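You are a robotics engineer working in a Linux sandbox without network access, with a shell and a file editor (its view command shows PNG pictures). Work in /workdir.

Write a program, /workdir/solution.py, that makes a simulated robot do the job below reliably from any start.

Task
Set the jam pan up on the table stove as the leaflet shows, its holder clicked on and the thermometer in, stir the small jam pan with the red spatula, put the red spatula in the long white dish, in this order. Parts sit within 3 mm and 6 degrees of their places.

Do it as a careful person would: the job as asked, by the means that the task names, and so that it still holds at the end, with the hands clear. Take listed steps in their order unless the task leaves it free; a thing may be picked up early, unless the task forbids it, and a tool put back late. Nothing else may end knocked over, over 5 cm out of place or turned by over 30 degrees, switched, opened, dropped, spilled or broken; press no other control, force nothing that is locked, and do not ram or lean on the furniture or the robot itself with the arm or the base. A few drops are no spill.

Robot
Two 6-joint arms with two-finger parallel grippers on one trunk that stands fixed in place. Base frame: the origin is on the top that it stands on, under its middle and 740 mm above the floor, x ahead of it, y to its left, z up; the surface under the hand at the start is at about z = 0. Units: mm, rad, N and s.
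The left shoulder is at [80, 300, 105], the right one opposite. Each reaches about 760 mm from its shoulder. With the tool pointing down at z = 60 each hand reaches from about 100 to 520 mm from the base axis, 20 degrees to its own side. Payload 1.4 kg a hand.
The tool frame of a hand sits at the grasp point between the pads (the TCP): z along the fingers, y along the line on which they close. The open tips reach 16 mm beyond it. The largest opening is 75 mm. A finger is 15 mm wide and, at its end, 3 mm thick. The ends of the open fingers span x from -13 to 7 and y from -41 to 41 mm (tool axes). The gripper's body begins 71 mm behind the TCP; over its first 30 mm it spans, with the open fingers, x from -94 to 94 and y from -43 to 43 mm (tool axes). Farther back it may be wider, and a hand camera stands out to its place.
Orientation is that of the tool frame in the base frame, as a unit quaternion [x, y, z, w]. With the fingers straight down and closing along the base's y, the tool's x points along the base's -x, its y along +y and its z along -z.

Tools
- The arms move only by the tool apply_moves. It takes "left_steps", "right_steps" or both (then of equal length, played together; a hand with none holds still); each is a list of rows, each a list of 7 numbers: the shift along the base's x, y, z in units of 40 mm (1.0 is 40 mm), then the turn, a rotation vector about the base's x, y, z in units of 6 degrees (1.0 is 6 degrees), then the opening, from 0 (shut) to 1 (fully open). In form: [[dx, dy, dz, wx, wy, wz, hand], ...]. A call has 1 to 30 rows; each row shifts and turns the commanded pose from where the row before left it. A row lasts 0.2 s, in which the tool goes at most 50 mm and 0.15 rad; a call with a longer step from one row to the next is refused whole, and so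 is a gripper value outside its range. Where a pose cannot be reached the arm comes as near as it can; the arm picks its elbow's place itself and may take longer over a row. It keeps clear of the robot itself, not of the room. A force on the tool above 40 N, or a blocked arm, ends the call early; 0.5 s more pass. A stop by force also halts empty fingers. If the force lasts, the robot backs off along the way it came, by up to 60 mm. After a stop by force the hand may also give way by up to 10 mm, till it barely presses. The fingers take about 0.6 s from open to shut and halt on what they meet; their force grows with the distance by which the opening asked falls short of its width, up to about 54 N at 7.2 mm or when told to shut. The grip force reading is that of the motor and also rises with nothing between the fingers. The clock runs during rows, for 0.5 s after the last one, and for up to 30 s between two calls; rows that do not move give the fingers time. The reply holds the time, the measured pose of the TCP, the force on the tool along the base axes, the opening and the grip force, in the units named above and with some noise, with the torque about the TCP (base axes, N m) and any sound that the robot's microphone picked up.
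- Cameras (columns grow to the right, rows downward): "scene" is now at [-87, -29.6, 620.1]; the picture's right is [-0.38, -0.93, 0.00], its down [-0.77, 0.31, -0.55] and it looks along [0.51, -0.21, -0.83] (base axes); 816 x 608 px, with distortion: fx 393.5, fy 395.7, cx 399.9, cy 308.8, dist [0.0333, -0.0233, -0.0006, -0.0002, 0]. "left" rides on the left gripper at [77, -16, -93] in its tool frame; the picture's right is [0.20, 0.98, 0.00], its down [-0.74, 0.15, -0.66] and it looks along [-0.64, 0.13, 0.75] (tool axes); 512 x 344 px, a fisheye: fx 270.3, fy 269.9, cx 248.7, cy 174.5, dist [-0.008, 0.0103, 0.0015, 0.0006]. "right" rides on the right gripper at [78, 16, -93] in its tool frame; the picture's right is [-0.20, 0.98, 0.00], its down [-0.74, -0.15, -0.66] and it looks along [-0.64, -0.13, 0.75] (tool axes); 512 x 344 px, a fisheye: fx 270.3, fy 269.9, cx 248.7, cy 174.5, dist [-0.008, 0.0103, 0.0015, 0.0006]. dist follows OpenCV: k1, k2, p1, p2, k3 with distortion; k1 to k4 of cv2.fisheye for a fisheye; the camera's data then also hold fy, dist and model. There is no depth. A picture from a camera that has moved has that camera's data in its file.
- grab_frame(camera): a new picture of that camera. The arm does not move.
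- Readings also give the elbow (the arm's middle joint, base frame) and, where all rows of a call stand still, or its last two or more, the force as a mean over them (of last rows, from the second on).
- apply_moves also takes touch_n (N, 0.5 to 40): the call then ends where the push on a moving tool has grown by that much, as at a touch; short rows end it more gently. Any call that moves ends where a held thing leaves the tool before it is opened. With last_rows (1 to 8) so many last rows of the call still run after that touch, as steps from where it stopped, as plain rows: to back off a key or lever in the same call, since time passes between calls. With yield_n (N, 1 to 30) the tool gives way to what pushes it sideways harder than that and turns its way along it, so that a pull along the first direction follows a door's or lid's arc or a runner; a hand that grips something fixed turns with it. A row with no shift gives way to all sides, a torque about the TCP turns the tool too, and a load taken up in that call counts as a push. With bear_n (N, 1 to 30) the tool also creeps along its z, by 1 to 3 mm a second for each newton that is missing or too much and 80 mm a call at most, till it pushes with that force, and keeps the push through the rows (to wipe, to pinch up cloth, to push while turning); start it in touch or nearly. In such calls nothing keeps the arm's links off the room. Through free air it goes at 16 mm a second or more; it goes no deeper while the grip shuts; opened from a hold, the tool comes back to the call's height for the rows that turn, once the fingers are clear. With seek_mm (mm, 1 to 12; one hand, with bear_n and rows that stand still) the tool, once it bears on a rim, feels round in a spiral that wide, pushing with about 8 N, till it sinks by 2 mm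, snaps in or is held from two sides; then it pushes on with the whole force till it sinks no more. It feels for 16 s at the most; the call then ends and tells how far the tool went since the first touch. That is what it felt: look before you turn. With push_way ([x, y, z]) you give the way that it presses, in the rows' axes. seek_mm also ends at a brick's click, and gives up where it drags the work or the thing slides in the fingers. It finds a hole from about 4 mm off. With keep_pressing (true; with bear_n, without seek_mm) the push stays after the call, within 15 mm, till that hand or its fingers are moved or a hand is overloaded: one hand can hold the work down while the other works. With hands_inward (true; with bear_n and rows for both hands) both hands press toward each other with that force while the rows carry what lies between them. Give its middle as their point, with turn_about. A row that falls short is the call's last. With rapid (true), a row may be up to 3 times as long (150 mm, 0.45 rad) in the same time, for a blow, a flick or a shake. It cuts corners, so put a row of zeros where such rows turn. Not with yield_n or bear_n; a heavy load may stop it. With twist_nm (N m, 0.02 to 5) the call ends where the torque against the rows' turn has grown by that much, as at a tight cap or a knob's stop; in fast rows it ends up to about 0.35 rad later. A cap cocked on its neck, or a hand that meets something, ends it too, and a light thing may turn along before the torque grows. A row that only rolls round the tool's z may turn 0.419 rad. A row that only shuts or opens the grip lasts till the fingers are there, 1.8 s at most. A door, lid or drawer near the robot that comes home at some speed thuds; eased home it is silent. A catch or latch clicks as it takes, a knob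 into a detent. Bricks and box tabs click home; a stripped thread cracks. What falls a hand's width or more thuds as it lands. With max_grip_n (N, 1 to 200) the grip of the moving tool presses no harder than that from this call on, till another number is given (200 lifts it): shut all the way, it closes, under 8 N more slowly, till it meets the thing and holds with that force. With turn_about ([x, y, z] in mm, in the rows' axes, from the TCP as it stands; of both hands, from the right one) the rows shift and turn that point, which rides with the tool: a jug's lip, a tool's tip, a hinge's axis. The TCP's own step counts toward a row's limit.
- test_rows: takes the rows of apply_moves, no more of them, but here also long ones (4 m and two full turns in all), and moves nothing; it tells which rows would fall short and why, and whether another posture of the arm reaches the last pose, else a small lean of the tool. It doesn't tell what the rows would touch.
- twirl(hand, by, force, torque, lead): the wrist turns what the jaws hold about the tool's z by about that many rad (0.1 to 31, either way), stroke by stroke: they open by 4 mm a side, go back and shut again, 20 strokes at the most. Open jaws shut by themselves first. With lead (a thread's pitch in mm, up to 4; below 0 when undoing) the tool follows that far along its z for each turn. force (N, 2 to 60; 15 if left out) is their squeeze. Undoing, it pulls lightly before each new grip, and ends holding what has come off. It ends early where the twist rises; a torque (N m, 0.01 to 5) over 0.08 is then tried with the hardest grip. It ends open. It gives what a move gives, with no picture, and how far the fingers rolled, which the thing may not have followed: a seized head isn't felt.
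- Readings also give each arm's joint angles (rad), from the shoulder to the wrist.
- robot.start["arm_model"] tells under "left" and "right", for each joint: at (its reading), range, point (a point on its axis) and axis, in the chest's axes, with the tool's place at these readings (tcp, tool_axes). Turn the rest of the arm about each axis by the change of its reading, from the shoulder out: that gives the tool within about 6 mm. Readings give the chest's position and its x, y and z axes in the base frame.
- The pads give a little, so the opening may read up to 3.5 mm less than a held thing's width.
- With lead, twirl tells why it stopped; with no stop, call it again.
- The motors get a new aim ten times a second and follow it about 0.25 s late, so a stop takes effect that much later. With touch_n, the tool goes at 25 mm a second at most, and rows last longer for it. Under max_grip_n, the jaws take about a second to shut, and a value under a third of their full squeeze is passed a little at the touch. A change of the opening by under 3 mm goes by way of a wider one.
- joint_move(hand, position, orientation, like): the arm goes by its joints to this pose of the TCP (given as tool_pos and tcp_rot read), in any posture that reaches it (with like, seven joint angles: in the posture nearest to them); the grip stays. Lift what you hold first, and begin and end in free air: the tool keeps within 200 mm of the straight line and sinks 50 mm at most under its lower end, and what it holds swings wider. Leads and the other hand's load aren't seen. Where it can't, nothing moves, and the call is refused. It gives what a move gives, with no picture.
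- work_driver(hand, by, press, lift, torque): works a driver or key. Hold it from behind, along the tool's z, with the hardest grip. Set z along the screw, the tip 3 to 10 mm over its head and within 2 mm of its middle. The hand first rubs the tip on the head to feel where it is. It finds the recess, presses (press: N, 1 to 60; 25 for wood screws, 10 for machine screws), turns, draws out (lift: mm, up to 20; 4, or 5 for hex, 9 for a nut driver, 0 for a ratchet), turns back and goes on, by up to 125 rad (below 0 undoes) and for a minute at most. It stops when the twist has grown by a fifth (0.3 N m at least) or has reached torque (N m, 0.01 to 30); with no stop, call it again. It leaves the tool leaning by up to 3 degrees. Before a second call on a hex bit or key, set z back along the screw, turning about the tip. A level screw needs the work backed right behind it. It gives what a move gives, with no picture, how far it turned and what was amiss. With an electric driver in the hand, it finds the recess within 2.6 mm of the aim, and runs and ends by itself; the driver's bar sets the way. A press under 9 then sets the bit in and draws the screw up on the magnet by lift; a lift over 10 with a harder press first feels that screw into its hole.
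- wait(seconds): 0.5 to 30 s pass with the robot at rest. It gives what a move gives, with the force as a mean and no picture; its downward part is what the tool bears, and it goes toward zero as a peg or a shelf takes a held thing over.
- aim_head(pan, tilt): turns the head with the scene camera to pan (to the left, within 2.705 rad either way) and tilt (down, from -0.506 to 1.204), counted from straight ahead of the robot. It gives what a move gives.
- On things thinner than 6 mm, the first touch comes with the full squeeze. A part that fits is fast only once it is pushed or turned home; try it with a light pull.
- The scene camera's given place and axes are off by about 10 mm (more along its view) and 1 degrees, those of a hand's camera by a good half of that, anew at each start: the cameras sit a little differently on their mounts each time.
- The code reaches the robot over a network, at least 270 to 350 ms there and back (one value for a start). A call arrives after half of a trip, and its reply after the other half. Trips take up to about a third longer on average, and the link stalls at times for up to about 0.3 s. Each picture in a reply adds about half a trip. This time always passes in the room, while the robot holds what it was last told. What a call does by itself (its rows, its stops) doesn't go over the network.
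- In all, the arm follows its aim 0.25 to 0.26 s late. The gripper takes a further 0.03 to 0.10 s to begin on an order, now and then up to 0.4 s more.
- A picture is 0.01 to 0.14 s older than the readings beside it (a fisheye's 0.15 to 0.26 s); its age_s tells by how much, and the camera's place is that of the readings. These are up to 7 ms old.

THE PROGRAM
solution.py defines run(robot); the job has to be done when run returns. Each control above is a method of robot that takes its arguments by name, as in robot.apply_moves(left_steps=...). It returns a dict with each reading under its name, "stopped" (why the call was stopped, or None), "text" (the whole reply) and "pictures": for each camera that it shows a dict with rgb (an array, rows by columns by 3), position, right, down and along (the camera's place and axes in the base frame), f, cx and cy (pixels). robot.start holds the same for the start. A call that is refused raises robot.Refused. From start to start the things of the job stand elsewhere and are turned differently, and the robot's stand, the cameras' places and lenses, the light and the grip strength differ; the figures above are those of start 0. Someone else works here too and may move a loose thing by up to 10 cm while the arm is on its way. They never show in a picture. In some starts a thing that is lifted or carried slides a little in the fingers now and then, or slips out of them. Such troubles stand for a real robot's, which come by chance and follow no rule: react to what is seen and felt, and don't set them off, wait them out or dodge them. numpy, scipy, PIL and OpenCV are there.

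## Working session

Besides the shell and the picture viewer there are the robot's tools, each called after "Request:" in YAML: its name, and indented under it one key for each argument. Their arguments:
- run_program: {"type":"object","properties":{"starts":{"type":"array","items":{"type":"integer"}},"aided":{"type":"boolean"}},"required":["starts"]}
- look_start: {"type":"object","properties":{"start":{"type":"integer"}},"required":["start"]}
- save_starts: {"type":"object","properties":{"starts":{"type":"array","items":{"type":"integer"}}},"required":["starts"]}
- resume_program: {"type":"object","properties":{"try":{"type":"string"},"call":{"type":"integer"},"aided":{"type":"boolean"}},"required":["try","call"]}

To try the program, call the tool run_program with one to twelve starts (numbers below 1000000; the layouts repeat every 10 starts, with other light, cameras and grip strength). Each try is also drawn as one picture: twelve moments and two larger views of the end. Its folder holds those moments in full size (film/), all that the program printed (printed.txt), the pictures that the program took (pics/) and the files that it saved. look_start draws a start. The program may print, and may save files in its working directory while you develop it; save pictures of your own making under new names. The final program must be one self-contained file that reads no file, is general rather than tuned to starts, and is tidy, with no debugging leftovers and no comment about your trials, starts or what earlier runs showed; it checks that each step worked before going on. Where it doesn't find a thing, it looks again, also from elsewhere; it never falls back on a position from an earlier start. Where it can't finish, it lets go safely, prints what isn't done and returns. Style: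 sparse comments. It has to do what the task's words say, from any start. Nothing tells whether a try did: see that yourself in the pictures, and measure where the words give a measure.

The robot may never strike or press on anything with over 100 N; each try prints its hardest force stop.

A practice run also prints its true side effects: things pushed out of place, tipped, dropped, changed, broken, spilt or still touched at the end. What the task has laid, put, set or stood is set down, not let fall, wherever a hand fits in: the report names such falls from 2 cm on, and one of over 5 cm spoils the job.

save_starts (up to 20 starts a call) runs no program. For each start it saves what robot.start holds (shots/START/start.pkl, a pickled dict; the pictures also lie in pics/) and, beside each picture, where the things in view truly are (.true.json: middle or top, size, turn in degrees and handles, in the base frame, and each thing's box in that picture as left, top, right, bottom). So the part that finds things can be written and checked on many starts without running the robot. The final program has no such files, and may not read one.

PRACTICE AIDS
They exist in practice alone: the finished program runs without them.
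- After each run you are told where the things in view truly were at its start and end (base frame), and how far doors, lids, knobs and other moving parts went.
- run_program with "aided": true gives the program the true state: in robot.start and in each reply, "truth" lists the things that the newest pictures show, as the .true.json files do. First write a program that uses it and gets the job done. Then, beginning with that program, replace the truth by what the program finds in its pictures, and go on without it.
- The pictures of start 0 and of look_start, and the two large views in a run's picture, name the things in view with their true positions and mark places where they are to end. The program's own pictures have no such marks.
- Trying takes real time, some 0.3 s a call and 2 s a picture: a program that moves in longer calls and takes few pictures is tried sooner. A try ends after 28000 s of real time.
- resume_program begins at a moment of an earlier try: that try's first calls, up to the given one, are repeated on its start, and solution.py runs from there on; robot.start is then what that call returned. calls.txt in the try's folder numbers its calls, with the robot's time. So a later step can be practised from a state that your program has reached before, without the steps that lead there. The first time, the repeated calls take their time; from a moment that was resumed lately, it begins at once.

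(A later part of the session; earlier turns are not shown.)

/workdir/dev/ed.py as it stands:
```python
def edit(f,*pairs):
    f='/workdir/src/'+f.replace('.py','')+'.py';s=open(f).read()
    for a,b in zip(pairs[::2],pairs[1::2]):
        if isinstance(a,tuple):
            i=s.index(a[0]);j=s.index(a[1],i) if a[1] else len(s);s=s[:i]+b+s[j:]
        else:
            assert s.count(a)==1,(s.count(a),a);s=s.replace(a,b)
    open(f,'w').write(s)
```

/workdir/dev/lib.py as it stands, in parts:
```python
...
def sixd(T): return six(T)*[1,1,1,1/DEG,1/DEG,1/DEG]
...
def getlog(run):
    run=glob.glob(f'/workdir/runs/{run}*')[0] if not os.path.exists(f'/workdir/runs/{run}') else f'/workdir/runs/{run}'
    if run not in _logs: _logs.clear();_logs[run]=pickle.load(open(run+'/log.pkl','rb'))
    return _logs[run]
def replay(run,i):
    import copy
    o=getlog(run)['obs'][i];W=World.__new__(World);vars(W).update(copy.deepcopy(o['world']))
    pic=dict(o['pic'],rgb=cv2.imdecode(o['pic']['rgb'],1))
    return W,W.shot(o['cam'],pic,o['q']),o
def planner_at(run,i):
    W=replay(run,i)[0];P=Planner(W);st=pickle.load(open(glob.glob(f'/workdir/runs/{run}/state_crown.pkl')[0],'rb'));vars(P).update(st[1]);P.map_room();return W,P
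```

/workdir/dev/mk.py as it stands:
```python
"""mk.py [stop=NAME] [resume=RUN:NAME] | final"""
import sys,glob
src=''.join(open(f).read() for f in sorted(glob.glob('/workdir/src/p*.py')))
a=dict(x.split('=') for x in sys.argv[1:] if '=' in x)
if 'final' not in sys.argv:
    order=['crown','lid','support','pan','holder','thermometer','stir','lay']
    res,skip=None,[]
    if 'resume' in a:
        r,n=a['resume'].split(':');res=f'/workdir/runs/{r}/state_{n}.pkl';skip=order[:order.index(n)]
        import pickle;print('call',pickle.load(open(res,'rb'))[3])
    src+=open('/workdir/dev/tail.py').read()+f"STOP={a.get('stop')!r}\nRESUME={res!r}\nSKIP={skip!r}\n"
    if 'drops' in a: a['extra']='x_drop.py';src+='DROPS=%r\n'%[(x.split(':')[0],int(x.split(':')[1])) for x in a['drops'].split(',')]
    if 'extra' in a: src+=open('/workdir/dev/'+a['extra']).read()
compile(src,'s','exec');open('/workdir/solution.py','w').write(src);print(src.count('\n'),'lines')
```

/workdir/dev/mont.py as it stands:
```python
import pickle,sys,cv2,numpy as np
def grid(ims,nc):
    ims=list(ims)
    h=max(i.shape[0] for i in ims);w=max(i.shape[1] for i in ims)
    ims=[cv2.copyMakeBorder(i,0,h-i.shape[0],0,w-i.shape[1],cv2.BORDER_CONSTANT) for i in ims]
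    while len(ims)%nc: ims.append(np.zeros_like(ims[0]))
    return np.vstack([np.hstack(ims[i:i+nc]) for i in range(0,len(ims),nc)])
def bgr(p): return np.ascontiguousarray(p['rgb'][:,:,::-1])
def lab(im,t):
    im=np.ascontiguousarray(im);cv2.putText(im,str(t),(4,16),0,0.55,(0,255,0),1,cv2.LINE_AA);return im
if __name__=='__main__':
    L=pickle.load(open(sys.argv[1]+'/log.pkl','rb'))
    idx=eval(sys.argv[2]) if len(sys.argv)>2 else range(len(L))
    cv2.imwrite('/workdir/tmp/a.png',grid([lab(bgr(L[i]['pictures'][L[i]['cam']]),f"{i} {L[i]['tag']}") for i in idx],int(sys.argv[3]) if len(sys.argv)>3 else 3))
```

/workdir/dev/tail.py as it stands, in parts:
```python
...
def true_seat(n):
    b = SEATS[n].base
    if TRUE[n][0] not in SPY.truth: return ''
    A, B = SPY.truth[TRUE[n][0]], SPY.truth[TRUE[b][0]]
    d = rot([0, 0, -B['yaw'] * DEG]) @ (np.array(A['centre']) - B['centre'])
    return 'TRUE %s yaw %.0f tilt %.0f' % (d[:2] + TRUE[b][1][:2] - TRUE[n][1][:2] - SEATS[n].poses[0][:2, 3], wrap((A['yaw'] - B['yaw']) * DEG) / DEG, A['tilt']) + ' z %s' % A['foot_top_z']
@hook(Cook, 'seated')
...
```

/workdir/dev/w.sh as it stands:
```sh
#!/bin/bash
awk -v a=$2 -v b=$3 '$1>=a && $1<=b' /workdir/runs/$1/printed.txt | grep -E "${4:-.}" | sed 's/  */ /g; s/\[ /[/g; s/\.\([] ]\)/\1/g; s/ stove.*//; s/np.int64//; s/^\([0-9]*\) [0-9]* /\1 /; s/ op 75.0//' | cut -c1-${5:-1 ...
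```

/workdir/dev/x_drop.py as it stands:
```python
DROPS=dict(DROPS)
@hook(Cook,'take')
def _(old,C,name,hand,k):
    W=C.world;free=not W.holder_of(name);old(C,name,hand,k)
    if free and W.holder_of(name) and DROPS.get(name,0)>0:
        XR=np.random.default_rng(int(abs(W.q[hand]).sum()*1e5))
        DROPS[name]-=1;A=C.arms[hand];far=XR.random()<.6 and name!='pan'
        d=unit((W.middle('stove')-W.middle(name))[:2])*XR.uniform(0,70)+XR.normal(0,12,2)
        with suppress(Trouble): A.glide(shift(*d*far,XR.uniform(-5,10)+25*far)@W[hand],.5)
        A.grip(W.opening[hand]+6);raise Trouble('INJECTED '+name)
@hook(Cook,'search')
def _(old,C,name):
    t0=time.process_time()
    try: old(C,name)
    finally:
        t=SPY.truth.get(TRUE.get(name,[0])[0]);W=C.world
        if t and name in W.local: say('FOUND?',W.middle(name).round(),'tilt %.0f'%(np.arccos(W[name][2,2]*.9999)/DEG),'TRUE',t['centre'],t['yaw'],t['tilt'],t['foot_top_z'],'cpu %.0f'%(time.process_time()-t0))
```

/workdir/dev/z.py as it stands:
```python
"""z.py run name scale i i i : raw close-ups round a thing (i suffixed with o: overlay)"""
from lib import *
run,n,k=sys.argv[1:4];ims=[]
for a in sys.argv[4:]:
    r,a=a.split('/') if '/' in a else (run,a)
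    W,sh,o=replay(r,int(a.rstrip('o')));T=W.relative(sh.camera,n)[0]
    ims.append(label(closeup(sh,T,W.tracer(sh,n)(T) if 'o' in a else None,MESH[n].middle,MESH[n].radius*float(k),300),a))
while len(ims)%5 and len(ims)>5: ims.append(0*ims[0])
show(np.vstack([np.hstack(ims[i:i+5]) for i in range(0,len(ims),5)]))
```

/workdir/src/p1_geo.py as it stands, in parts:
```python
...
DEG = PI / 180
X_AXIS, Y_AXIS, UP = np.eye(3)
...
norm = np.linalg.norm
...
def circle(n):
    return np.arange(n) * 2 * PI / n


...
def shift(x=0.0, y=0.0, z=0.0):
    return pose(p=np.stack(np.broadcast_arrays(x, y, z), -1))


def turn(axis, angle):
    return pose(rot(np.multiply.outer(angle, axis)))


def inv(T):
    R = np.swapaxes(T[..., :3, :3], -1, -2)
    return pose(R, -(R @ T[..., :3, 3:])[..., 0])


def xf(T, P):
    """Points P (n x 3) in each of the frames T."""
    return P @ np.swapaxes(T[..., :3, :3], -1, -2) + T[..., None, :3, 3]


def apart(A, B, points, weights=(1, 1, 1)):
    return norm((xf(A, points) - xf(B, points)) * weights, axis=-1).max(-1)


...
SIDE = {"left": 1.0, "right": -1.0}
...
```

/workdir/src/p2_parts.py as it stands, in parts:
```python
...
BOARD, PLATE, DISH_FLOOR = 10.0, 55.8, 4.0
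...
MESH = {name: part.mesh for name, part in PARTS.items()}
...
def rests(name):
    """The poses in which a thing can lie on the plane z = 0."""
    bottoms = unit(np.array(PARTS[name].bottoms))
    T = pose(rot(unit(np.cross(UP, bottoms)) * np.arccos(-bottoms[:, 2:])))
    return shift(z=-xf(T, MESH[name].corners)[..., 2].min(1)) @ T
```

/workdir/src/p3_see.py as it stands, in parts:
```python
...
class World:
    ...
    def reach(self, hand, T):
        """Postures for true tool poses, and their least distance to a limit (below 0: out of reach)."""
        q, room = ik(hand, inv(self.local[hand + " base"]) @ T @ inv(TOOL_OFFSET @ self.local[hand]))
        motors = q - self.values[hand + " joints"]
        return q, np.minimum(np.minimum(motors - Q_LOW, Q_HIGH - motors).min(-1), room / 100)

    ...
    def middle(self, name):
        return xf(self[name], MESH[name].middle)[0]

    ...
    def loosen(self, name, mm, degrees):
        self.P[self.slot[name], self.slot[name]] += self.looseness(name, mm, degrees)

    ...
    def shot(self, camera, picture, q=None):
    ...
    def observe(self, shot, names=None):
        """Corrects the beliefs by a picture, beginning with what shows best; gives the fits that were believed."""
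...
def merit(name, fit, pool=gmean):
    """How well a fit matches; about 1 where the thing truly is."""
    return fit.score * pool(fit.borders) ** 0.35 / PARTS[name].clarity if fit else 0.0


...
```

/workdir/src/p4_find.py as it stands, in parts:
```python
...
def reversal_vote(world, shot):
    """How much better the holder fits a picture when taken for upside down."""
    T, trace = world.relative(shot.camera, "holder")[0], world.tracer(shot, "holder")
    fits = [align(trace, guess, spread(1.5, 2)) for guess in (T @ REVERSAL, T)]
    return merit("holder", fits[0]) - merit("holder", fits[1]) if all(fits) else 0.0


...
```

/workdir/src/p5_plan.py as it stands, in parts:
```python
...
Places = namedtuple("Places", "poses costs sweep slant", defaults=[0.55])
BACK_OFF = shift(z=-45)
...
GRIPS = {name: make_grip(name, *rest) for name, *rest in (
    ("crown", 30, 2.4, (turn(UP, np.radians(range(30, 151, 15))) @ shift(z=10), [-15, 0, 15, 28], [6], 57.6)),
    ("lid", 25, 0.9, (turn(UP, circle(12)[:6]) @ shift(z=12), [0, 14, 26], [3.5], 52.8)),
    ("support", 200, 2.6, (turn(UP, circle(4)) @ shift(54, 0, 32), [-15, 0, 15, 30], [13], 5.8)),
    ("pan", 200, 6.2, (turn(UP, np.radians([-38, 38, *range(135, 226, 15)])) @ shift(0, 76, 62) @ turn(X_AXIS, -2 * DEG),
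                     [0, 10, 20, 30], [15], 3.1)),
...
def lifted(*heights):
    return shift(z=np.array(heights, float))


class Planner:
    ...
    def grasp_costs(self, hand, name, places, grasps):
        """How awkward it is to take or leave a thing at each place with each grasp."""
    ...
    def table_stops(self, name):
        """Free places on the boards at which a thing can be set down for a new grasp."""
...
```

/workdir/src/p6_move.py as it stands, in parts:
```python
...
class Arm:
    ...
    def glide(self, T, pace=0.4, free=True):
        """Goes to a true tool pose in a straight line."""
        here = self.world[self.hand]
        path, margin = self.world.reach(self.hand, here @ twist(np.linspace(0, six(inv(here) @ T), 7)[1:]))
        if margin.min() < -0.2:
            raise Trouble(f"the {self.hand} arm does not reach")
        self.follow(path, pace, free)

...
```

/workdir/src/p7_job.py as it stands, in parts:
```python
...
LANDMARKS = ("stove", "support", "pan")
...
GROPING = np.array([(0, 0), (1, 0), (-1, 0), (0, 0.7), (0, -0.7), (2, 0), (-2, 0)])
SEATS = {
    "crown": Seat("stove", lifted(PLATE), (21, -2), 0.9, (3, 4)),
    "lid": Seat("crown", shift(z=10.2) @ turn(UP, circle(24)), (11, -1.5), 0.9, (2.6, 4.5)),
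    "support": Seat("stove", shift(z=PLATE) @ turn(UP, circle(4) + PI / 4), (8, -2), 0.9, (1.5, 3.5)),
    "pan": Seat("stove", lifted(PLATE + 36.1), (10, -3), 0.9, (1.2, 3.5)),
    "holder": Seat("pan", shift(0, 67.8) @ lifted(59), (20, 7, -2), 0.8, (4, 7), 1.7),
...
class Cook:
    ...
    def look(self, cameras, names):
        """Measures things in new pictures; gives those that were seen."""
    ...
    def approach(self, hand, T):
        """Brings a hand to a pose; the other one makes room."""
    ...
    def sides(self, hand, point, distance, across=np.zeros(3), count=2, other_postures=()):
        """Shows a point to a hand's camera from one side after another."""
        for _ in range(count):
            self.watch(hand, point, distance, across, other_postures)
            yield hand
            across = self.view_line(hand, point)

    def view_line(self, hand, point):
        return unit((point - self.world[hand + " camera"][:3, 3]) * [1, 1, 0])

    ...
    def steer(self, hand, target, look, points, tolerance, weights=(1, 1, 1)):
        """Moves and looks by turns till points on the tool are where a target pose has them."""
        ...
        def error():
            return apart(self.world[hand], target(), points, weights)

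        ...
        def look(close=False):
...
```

```bash
cd /workdir/dev; ./w.sh 029_start146 228 246 "" 150; cat > q1.py <<'E'
from lib import *
run='029_start146';L=getlog(run)['obs']
for i in [i for i,o in enumerate(L) if o['n'] in (231,242)]:
    W,P=planner_at(run,i);sh=W.shot(L[i]['cam'],dict(L[i]['pic'],rgb=cv2.imdecode(L[i]['pic']['rgb'],1)));W.observe(sh,['holder'])
    n='holder';seat=SEATS[n];goal=Places(W[seat.base] @ seat.poses, 0, lifted(0, seat.heights[0] + 10))
    print(i,sixd(W[n]),W.parent[n],sixd(goal.poses[0]),[ (t['centre'],t['yaw'],t['tilt']) for t in L[i]['truth'] if 'holder' in t['name']])
    for h in SIDE: 
        c=P.grasp_costs(h,n,goal,GRIPS[n].grasps)[0];print(h,[(k,round(c[k],1)) for k in np.flatnonzero(np.isfinite(c)&GRIPS[n].final)])
    if W.parent[n]:
        print(sixd(W.local[n]@GRIPS[n].grasps[6]))
        for G in (GRIPS[n].grasps[6],inv(W.local[n])):
            print(P.grasp_costs('right',n,goal,G[None]),W.reach('right',np.r_[goal.poses@G@BACK_OFF,goal.sweep@goal.poses@G])[1],np.isfinite(P.grasp_costs('right',n,P.table_stops(n),G[None])).sum())
E
python q1.py | sed 's/np.int64//g; s/np.float64//g'
```

```text
228 see#102 left holde 0.46/0.83 d0.1
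229 grip left (55.3,) 55.2 0.0
230 go l 5 [357 93 84] off [-0.2 -1.2 -1.2] F [0 -0 -3] op 55.2
231 see#103 left holde 0.87/1.00 d3.0
231 PLAN holder ('take', 'right', (6))
232 go l 12 [412 158 223] off [-0.5 -0.5 2 ] F [3 -2 2] op 55.2
233 go r 10 [329 39 88] off [2.1 -1.5 -0.9] F [1 -0 3] op 58.3
234 see#104 right holde 0.93/1.00 d5.0
235 go r 4 [333 56 63] off [-2.3 0.4 0.1] F [-3 -5 -0] op 58.3
236 go r 5 [337 56 63] off [1.7 0.5 0 ] F [-3 -4 -1] op 58.3
237 see#105 right holde 0.71/1.00 d0.7
237 steer 3 calls [1.2 1.7 -0.5 -0.4 0.5 0.2]
238 go r 3 [344 71 45] off [0.7 0.4 0.4] F [-3 -4 -0] op 58.3
239 see#106 right holde 0.56/1.00 d0.3
239 steer 2 calls [0.5 0.2 -0.3 -0.1 0.1 0.1]
240 grip right (0, 200) 35.3 59.0
241 go r 5 [344 69 70] off [-0 -2.7 -4 ] F [-1 0 -3] op 35.3
242 see#107 right holde 0.86/0.96 d3.9
242 TROUBLE the holder cannot be brought to its place with any grasp
243 grip right (0, 200) 35.3 58.6
244 see#108 right holde 0.87/0.96 d3.5
245 see#109 scene holde --
246 see#110 left holde --
246 TROUBLE the holder cannot be brought to its place with any grasp
103 [351.55  84.11  15.56   1.17  -0.63 -29.61] None [ 355.29 -270.69  151.02    0.03    0.02  -83.84] [([354.0, 86.0, 25.0], 150.0, 166)]
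left []
right [((4), (1.6)), ((5), (1.0)), ((6), (0.8))]
107 [351.59  82.61  39.24   6.25  -0.58 -30.06] right [ 355.49 -270.82  150.99    0.02    0.03  -83.84] [([353.0, 84.0, 50.0], 150.0, 167)]
left []
right [((4), (1.7)), ((5), (1.1)), ((6), (0.9))]
[ 0.69 -0.42 -0.05 -0.63 -5.06  0.99]
[[0.85]] [0.55 0.64 0.61] 23
[[1.03]] [0.45 0.62 0.51] 25
```

```bash
cd /workdir/dev; cat > q2.py <<'E'
from lib import *
run=sys.argv[1];L=getlog(run)['obs'];n='holder'
for i in range(int(sys.argv[2]),int(sys.argv[3])):
    W,sh,o=replay(run,i);s=W.observe(sh,[n]);t=[t for t in o['truth'] if 'holder' in t['name']][0]
    print(i,o['n'],o['cam'][0],W.parent[n],'tilt %.0f'%(np.arccos(W[n][2,2])/DEG),'true',t['tilt'],'m %.2f'%merit(n,s.get(n)),'vote %.2f'%reversal_vote(W,sh))
E
python q2.py 029_start146 88 109; python z.py 029_start146 holder 1.5 93o 95o 96 96o 97o 99o 100 100o 103 103o
```

```text
88 193 r None tilt 165 true 166 m 0.66 vote 0.05
89 195 r None tilt 165 true 166 m 0.54 vote 0.07
90 197 r None tilt 165 true 166 m 0.62 vote 0.05
91 200 r right tilt 166 true 166 m 0.58 vote 0.03
92 204 r right tilt 0 true 179 m 1.10 vote -0.06
93 206 r right tilt 0 true 179 m 1.08 vote -0.04
94 208 r right tilt 1 true 180 m 1.06 vote -0.05
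95 211 r None tilt 12 true 166 m 1.42 vote -0.03
96 214 l None tilt 12 true 166 m 1.21 vote 0.09
97 217 l None tilt 12 true 166 m 1.23 vote 0.06
98 219 l None tilt 11 true 166 m 0.94 vote 0.08
99 222 l left tilt 10 true 166 m 0.82 vote 0.07
100 224 l left tilt 1 true 176 m 0.60 vote 0.13
101 226 l left tilt 0 true 175 m 0.51 vote 0.06
102 228 l left tilt 0 true 174 m 0.46 vote -0.03
103 231 l None tilt 1 true 166 m 0.87 vote -0.06
104 234 r None tilt 2 true 166 m 0.92 vote 0.04
105 237 r None tilt 2 true 166 m 0.71 vote 0.08
106 239 r None tilt 2 true 166 m 0.57 vote 0.03
107 242 r right tilt 6 true 167 m 0.86 vote 0.03
108 244 r right tilt 167 true 167 m 0.86 vote -0.01
```

View /workdir/tmp/a.png

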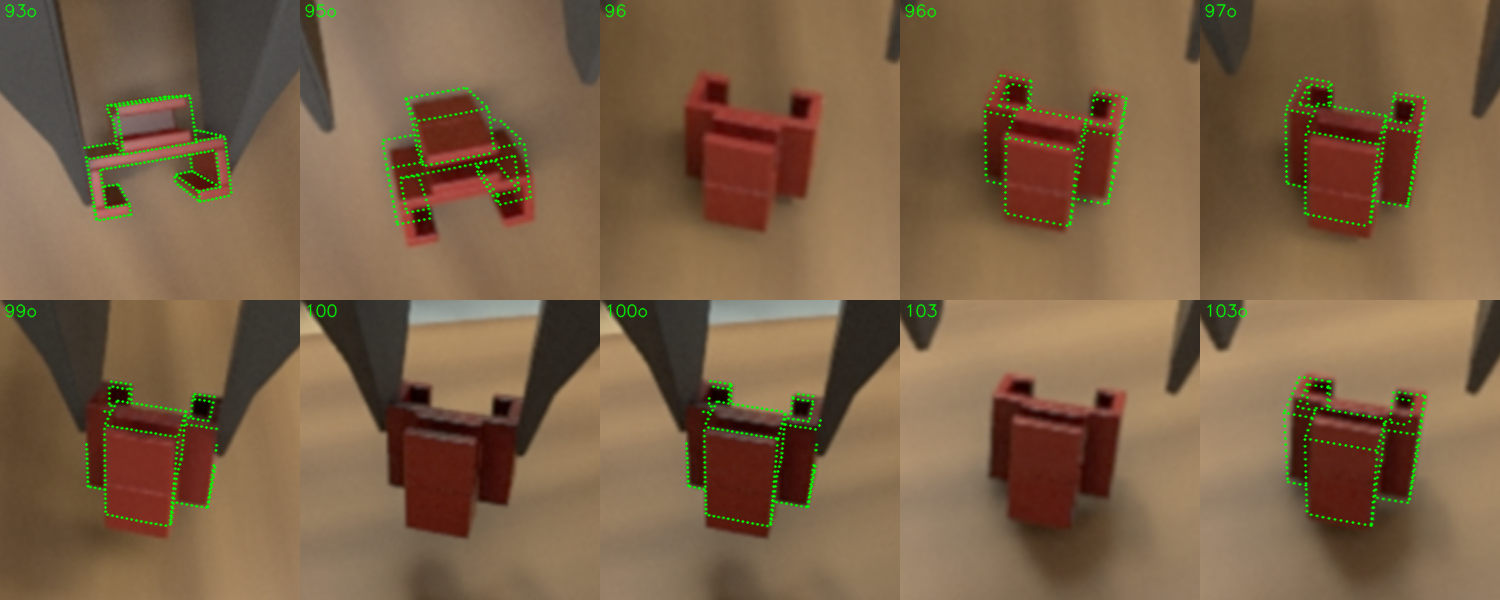

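```bash
cd /workdir/dev; cat > e.py <<'E'
from ed import edit
edit('p1_geo','''def apart(A, B, points, weights=(1, 1, 1)):
    return norm((xf(A, points) - xf(B, points)) * weights, axis=-1).max(-1)''','''def apart(A, B, points, metric=np.eye(3)):
    return norm((xf(A, points) - xf(B, points)) @ metric, axis=-1).max(-1)''')
edit('p2_parts','0.55, [Y_AXIS, (1, 1, 0), (-1, 1, 0)])','0.55, ROLLED)','0.4, [Y_AXIS, X_AXIS, (1, 1, 0), (-1, 1, 0)])','0.4, ROLLED)',
 'BOARD, PLATE, DISH_FLOOR = 10.0, 55.8, 4.0\n','BOARD, PLATE, DISH_FLOOR = 10.0, 55.8, 4.0\nROLLED = [Y_AXIS, X_AXIS, (1, 1, 0), (-1, 1, 0)]\n')
edit('p5_plan','rests(name)[:3]','rests(name)[:4]')
edit('p7_job',
'''# stride: how far aside the next try is aimed where it doesn't go in.
Seat = namedtuple("Seat", "base poses heights aim play stride", defaults=[1.2])''',
'''# stride: how far aside it is aimed anew where it doesn't go in; weights: what each axis counts in aiming.
Seat = namedtuple("Seat", "base poses heights aim play stride weights", defaults=[1.2, (1, 1, 0.4)])''',
'''@ turn(UP, circle(2)), (90, 66, -1, -7, -13), 1.1, (5, 4), 3.5)}''','''@ turn(UP, circle(2)), (90, 68, -1, -7, -13), 1.1, (5, 4),
                        weights=(0.6, 1.7, 0.4))}''',
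'self.reversal_votes = 0.0','self.reversal_votes = -0.5 * abs(world[name][2, 2])',
'tolerance, weights=(1, 1, 1)):','tolerance, metric=np.eye(3)):','points, weights)','points, metric)',
('        def target(height):','            for height in seat.heights[1:]:'),
'''        def size_up(degrees):
            world.loosen(name, 1, degrees)
            if not watched:
                return look([name])
            self.look(["scene"], [name, base, *LANDMARKS])
            spot, descent = world.middle(base) + 25 * UP, world.reach(hand, lifted(0, rise / 2) @ target(0))[0]
            for _ in self.sides(other, spot, 150 + 0.8 * MESH[base].radius, world[base][:3, 0], other_postures=descent):
                look([name])

        def target(height):
            return shift(*drift + offset, height) @ world[base] @ place @ inv(world.local[name])

        drift, offset, rise, lowest, misses = np.zeros(2), np.zeros(2), seat.heights[0], -np.inf, 0
        self.approach(hand, target(rise + 15))
        world.clicked &= name != "holder"
        size_up(1)
        doubtful = world[base][:3, 1] if name == "thermometer" else self.view_line(other if watched else hand, world.middle(name))
        for attempt in range(len(GROPING)):
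            offset = seat.stride * (GROPING[misses] @ [doubtful, np.cross(UP, doubtful)])[:2]
            self.steer(hand, partial(target, rise), look, xf(world.local[name], foot), seat.aim, world[base][:3, :3] * seat.weights)
''',
'''            arm.glide(shift(z=rise - error[2]) @ world[hand], 0.3, False)
''','''            arm.glide(shift(z=rise - error[2]) @ world[hand], 0.3, False)
            if blocked:
                size_up(3)
''')
E
python e.py; sed -n '/def put/,/def click/p' ../src/p7_job.py
```

```text
    def put(self, name, hand, seat, k):
        """Sets a held thing down at a place on a base; where it doesn't go in, lifts it and aims anew."""
        world, arm, other, base, place = self.world, self.arms[hand], OTHER[hand], seat.base, seat.poses[k]
        heights = xf(place, MESH[name].skin)[:, 2]
        foot = MESH[name].skin[heights < heights.min() + 12]
        watched = base and name in ("pan", "holder", "thermometer")

        def look(wanted=()):
            if base == "dish":
                self.sight([base], [hand])
            elif not base:
                self.look([hand], [name])
            else:
                world.loosen(name, 0.2, 0.2)
                self.sight([*wanted, base], SIDE if watched else [hand], [name, *LANDMARKS])

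        def size_up(degrees):
            world.loosen(name, 1, degrees)
            if not watched:
                return look([name])
            self.look(["scene"], [name, base, *LANDMARKS])
            spot, descent = world.middle(base) + 25 * UP, world.reach(hand, lifted(0, rise / 2) @ target(0))[0]
            for _ in self.sides(other, spot, 150 + 0.8 * MESH[base].radius, world[base][:3, 0], other_postures=descent):
                look([name])

        def target(height):
            return shift(*drift + offset, height) @ world[base] @ place @ inv(world.local[name])

        drift, offset, rise, lowest, misses = np.zeros(2), np.zeros(2), seat.heights[0], -np.inf, 0
        self.approach(hand, target(rise + 15))
        world.clicked &= name != "holder"
        size_up(1)
        doubtful = world[base][:3, 1] if name == "thermometer" else self.view_line(other if watched else hand, world.middle(name))
        for attempt in range(len(GROPING)):
            offset = seat.stride * (GROPING[misses] @ [doubtful, np.cross(UP, doubtful)])[:2]
            self.steer(hand, partial(target, rise), look, xf(world.local[name], foot), seat.aim, world[base][:3, :3] * seat.weights)
            for height in seat.heights[1:]:
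                arm.glide(target(max(height, lowest)), 0.25, False)
                world.loosen(name, 0.5, 0.5)
                look()
                error = self.misfit(name, world[base] @ place)
                blocked = error[2] > (0.62 * height + 0.38 * rise if height > 0 else seat.play[1])
                if blocked == (height > 0):
                    break
            if name == "holder" and world.clicked or not blocked and norm(error[:2] - offset) < seat.play[0] * (1 + 0.2 * attempt):
                break
            if blocked:
                misses += 1
            elif name == "pan" and norm(error[:2]) > 2.5 and lowest < error[2] - 2.5:
                lowest = error[2] - 1.5
            else:
                drift -= 0.4 * error[:2].clip(-2.5, 2.5)
            arm.glide(shift(z=rise - error[2]) @ world[hand], 0.3, False)
            if blocked:
                size_up(3)
        else:
            raise Trouble(f"the {name} does not go down into its place")
        if base == "pan":
            self.click(arm, target(seat.heights[-1]))
        world.attach(name, base, 0.7, 1)
        self.release(hand)
        look([name])

    def click(self, arm, T):
```

```bash
cd /workdir/dev; sed -i 's/(90, 68, -1/(90, 66, -1/' ../src/p7_job.py; python mk.py; df -h /workdir | tail -1; du -sh ../runs
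```

```text
2123 lines
/dev/vda        252G   13G   69G  16% /
11G	../runs
```

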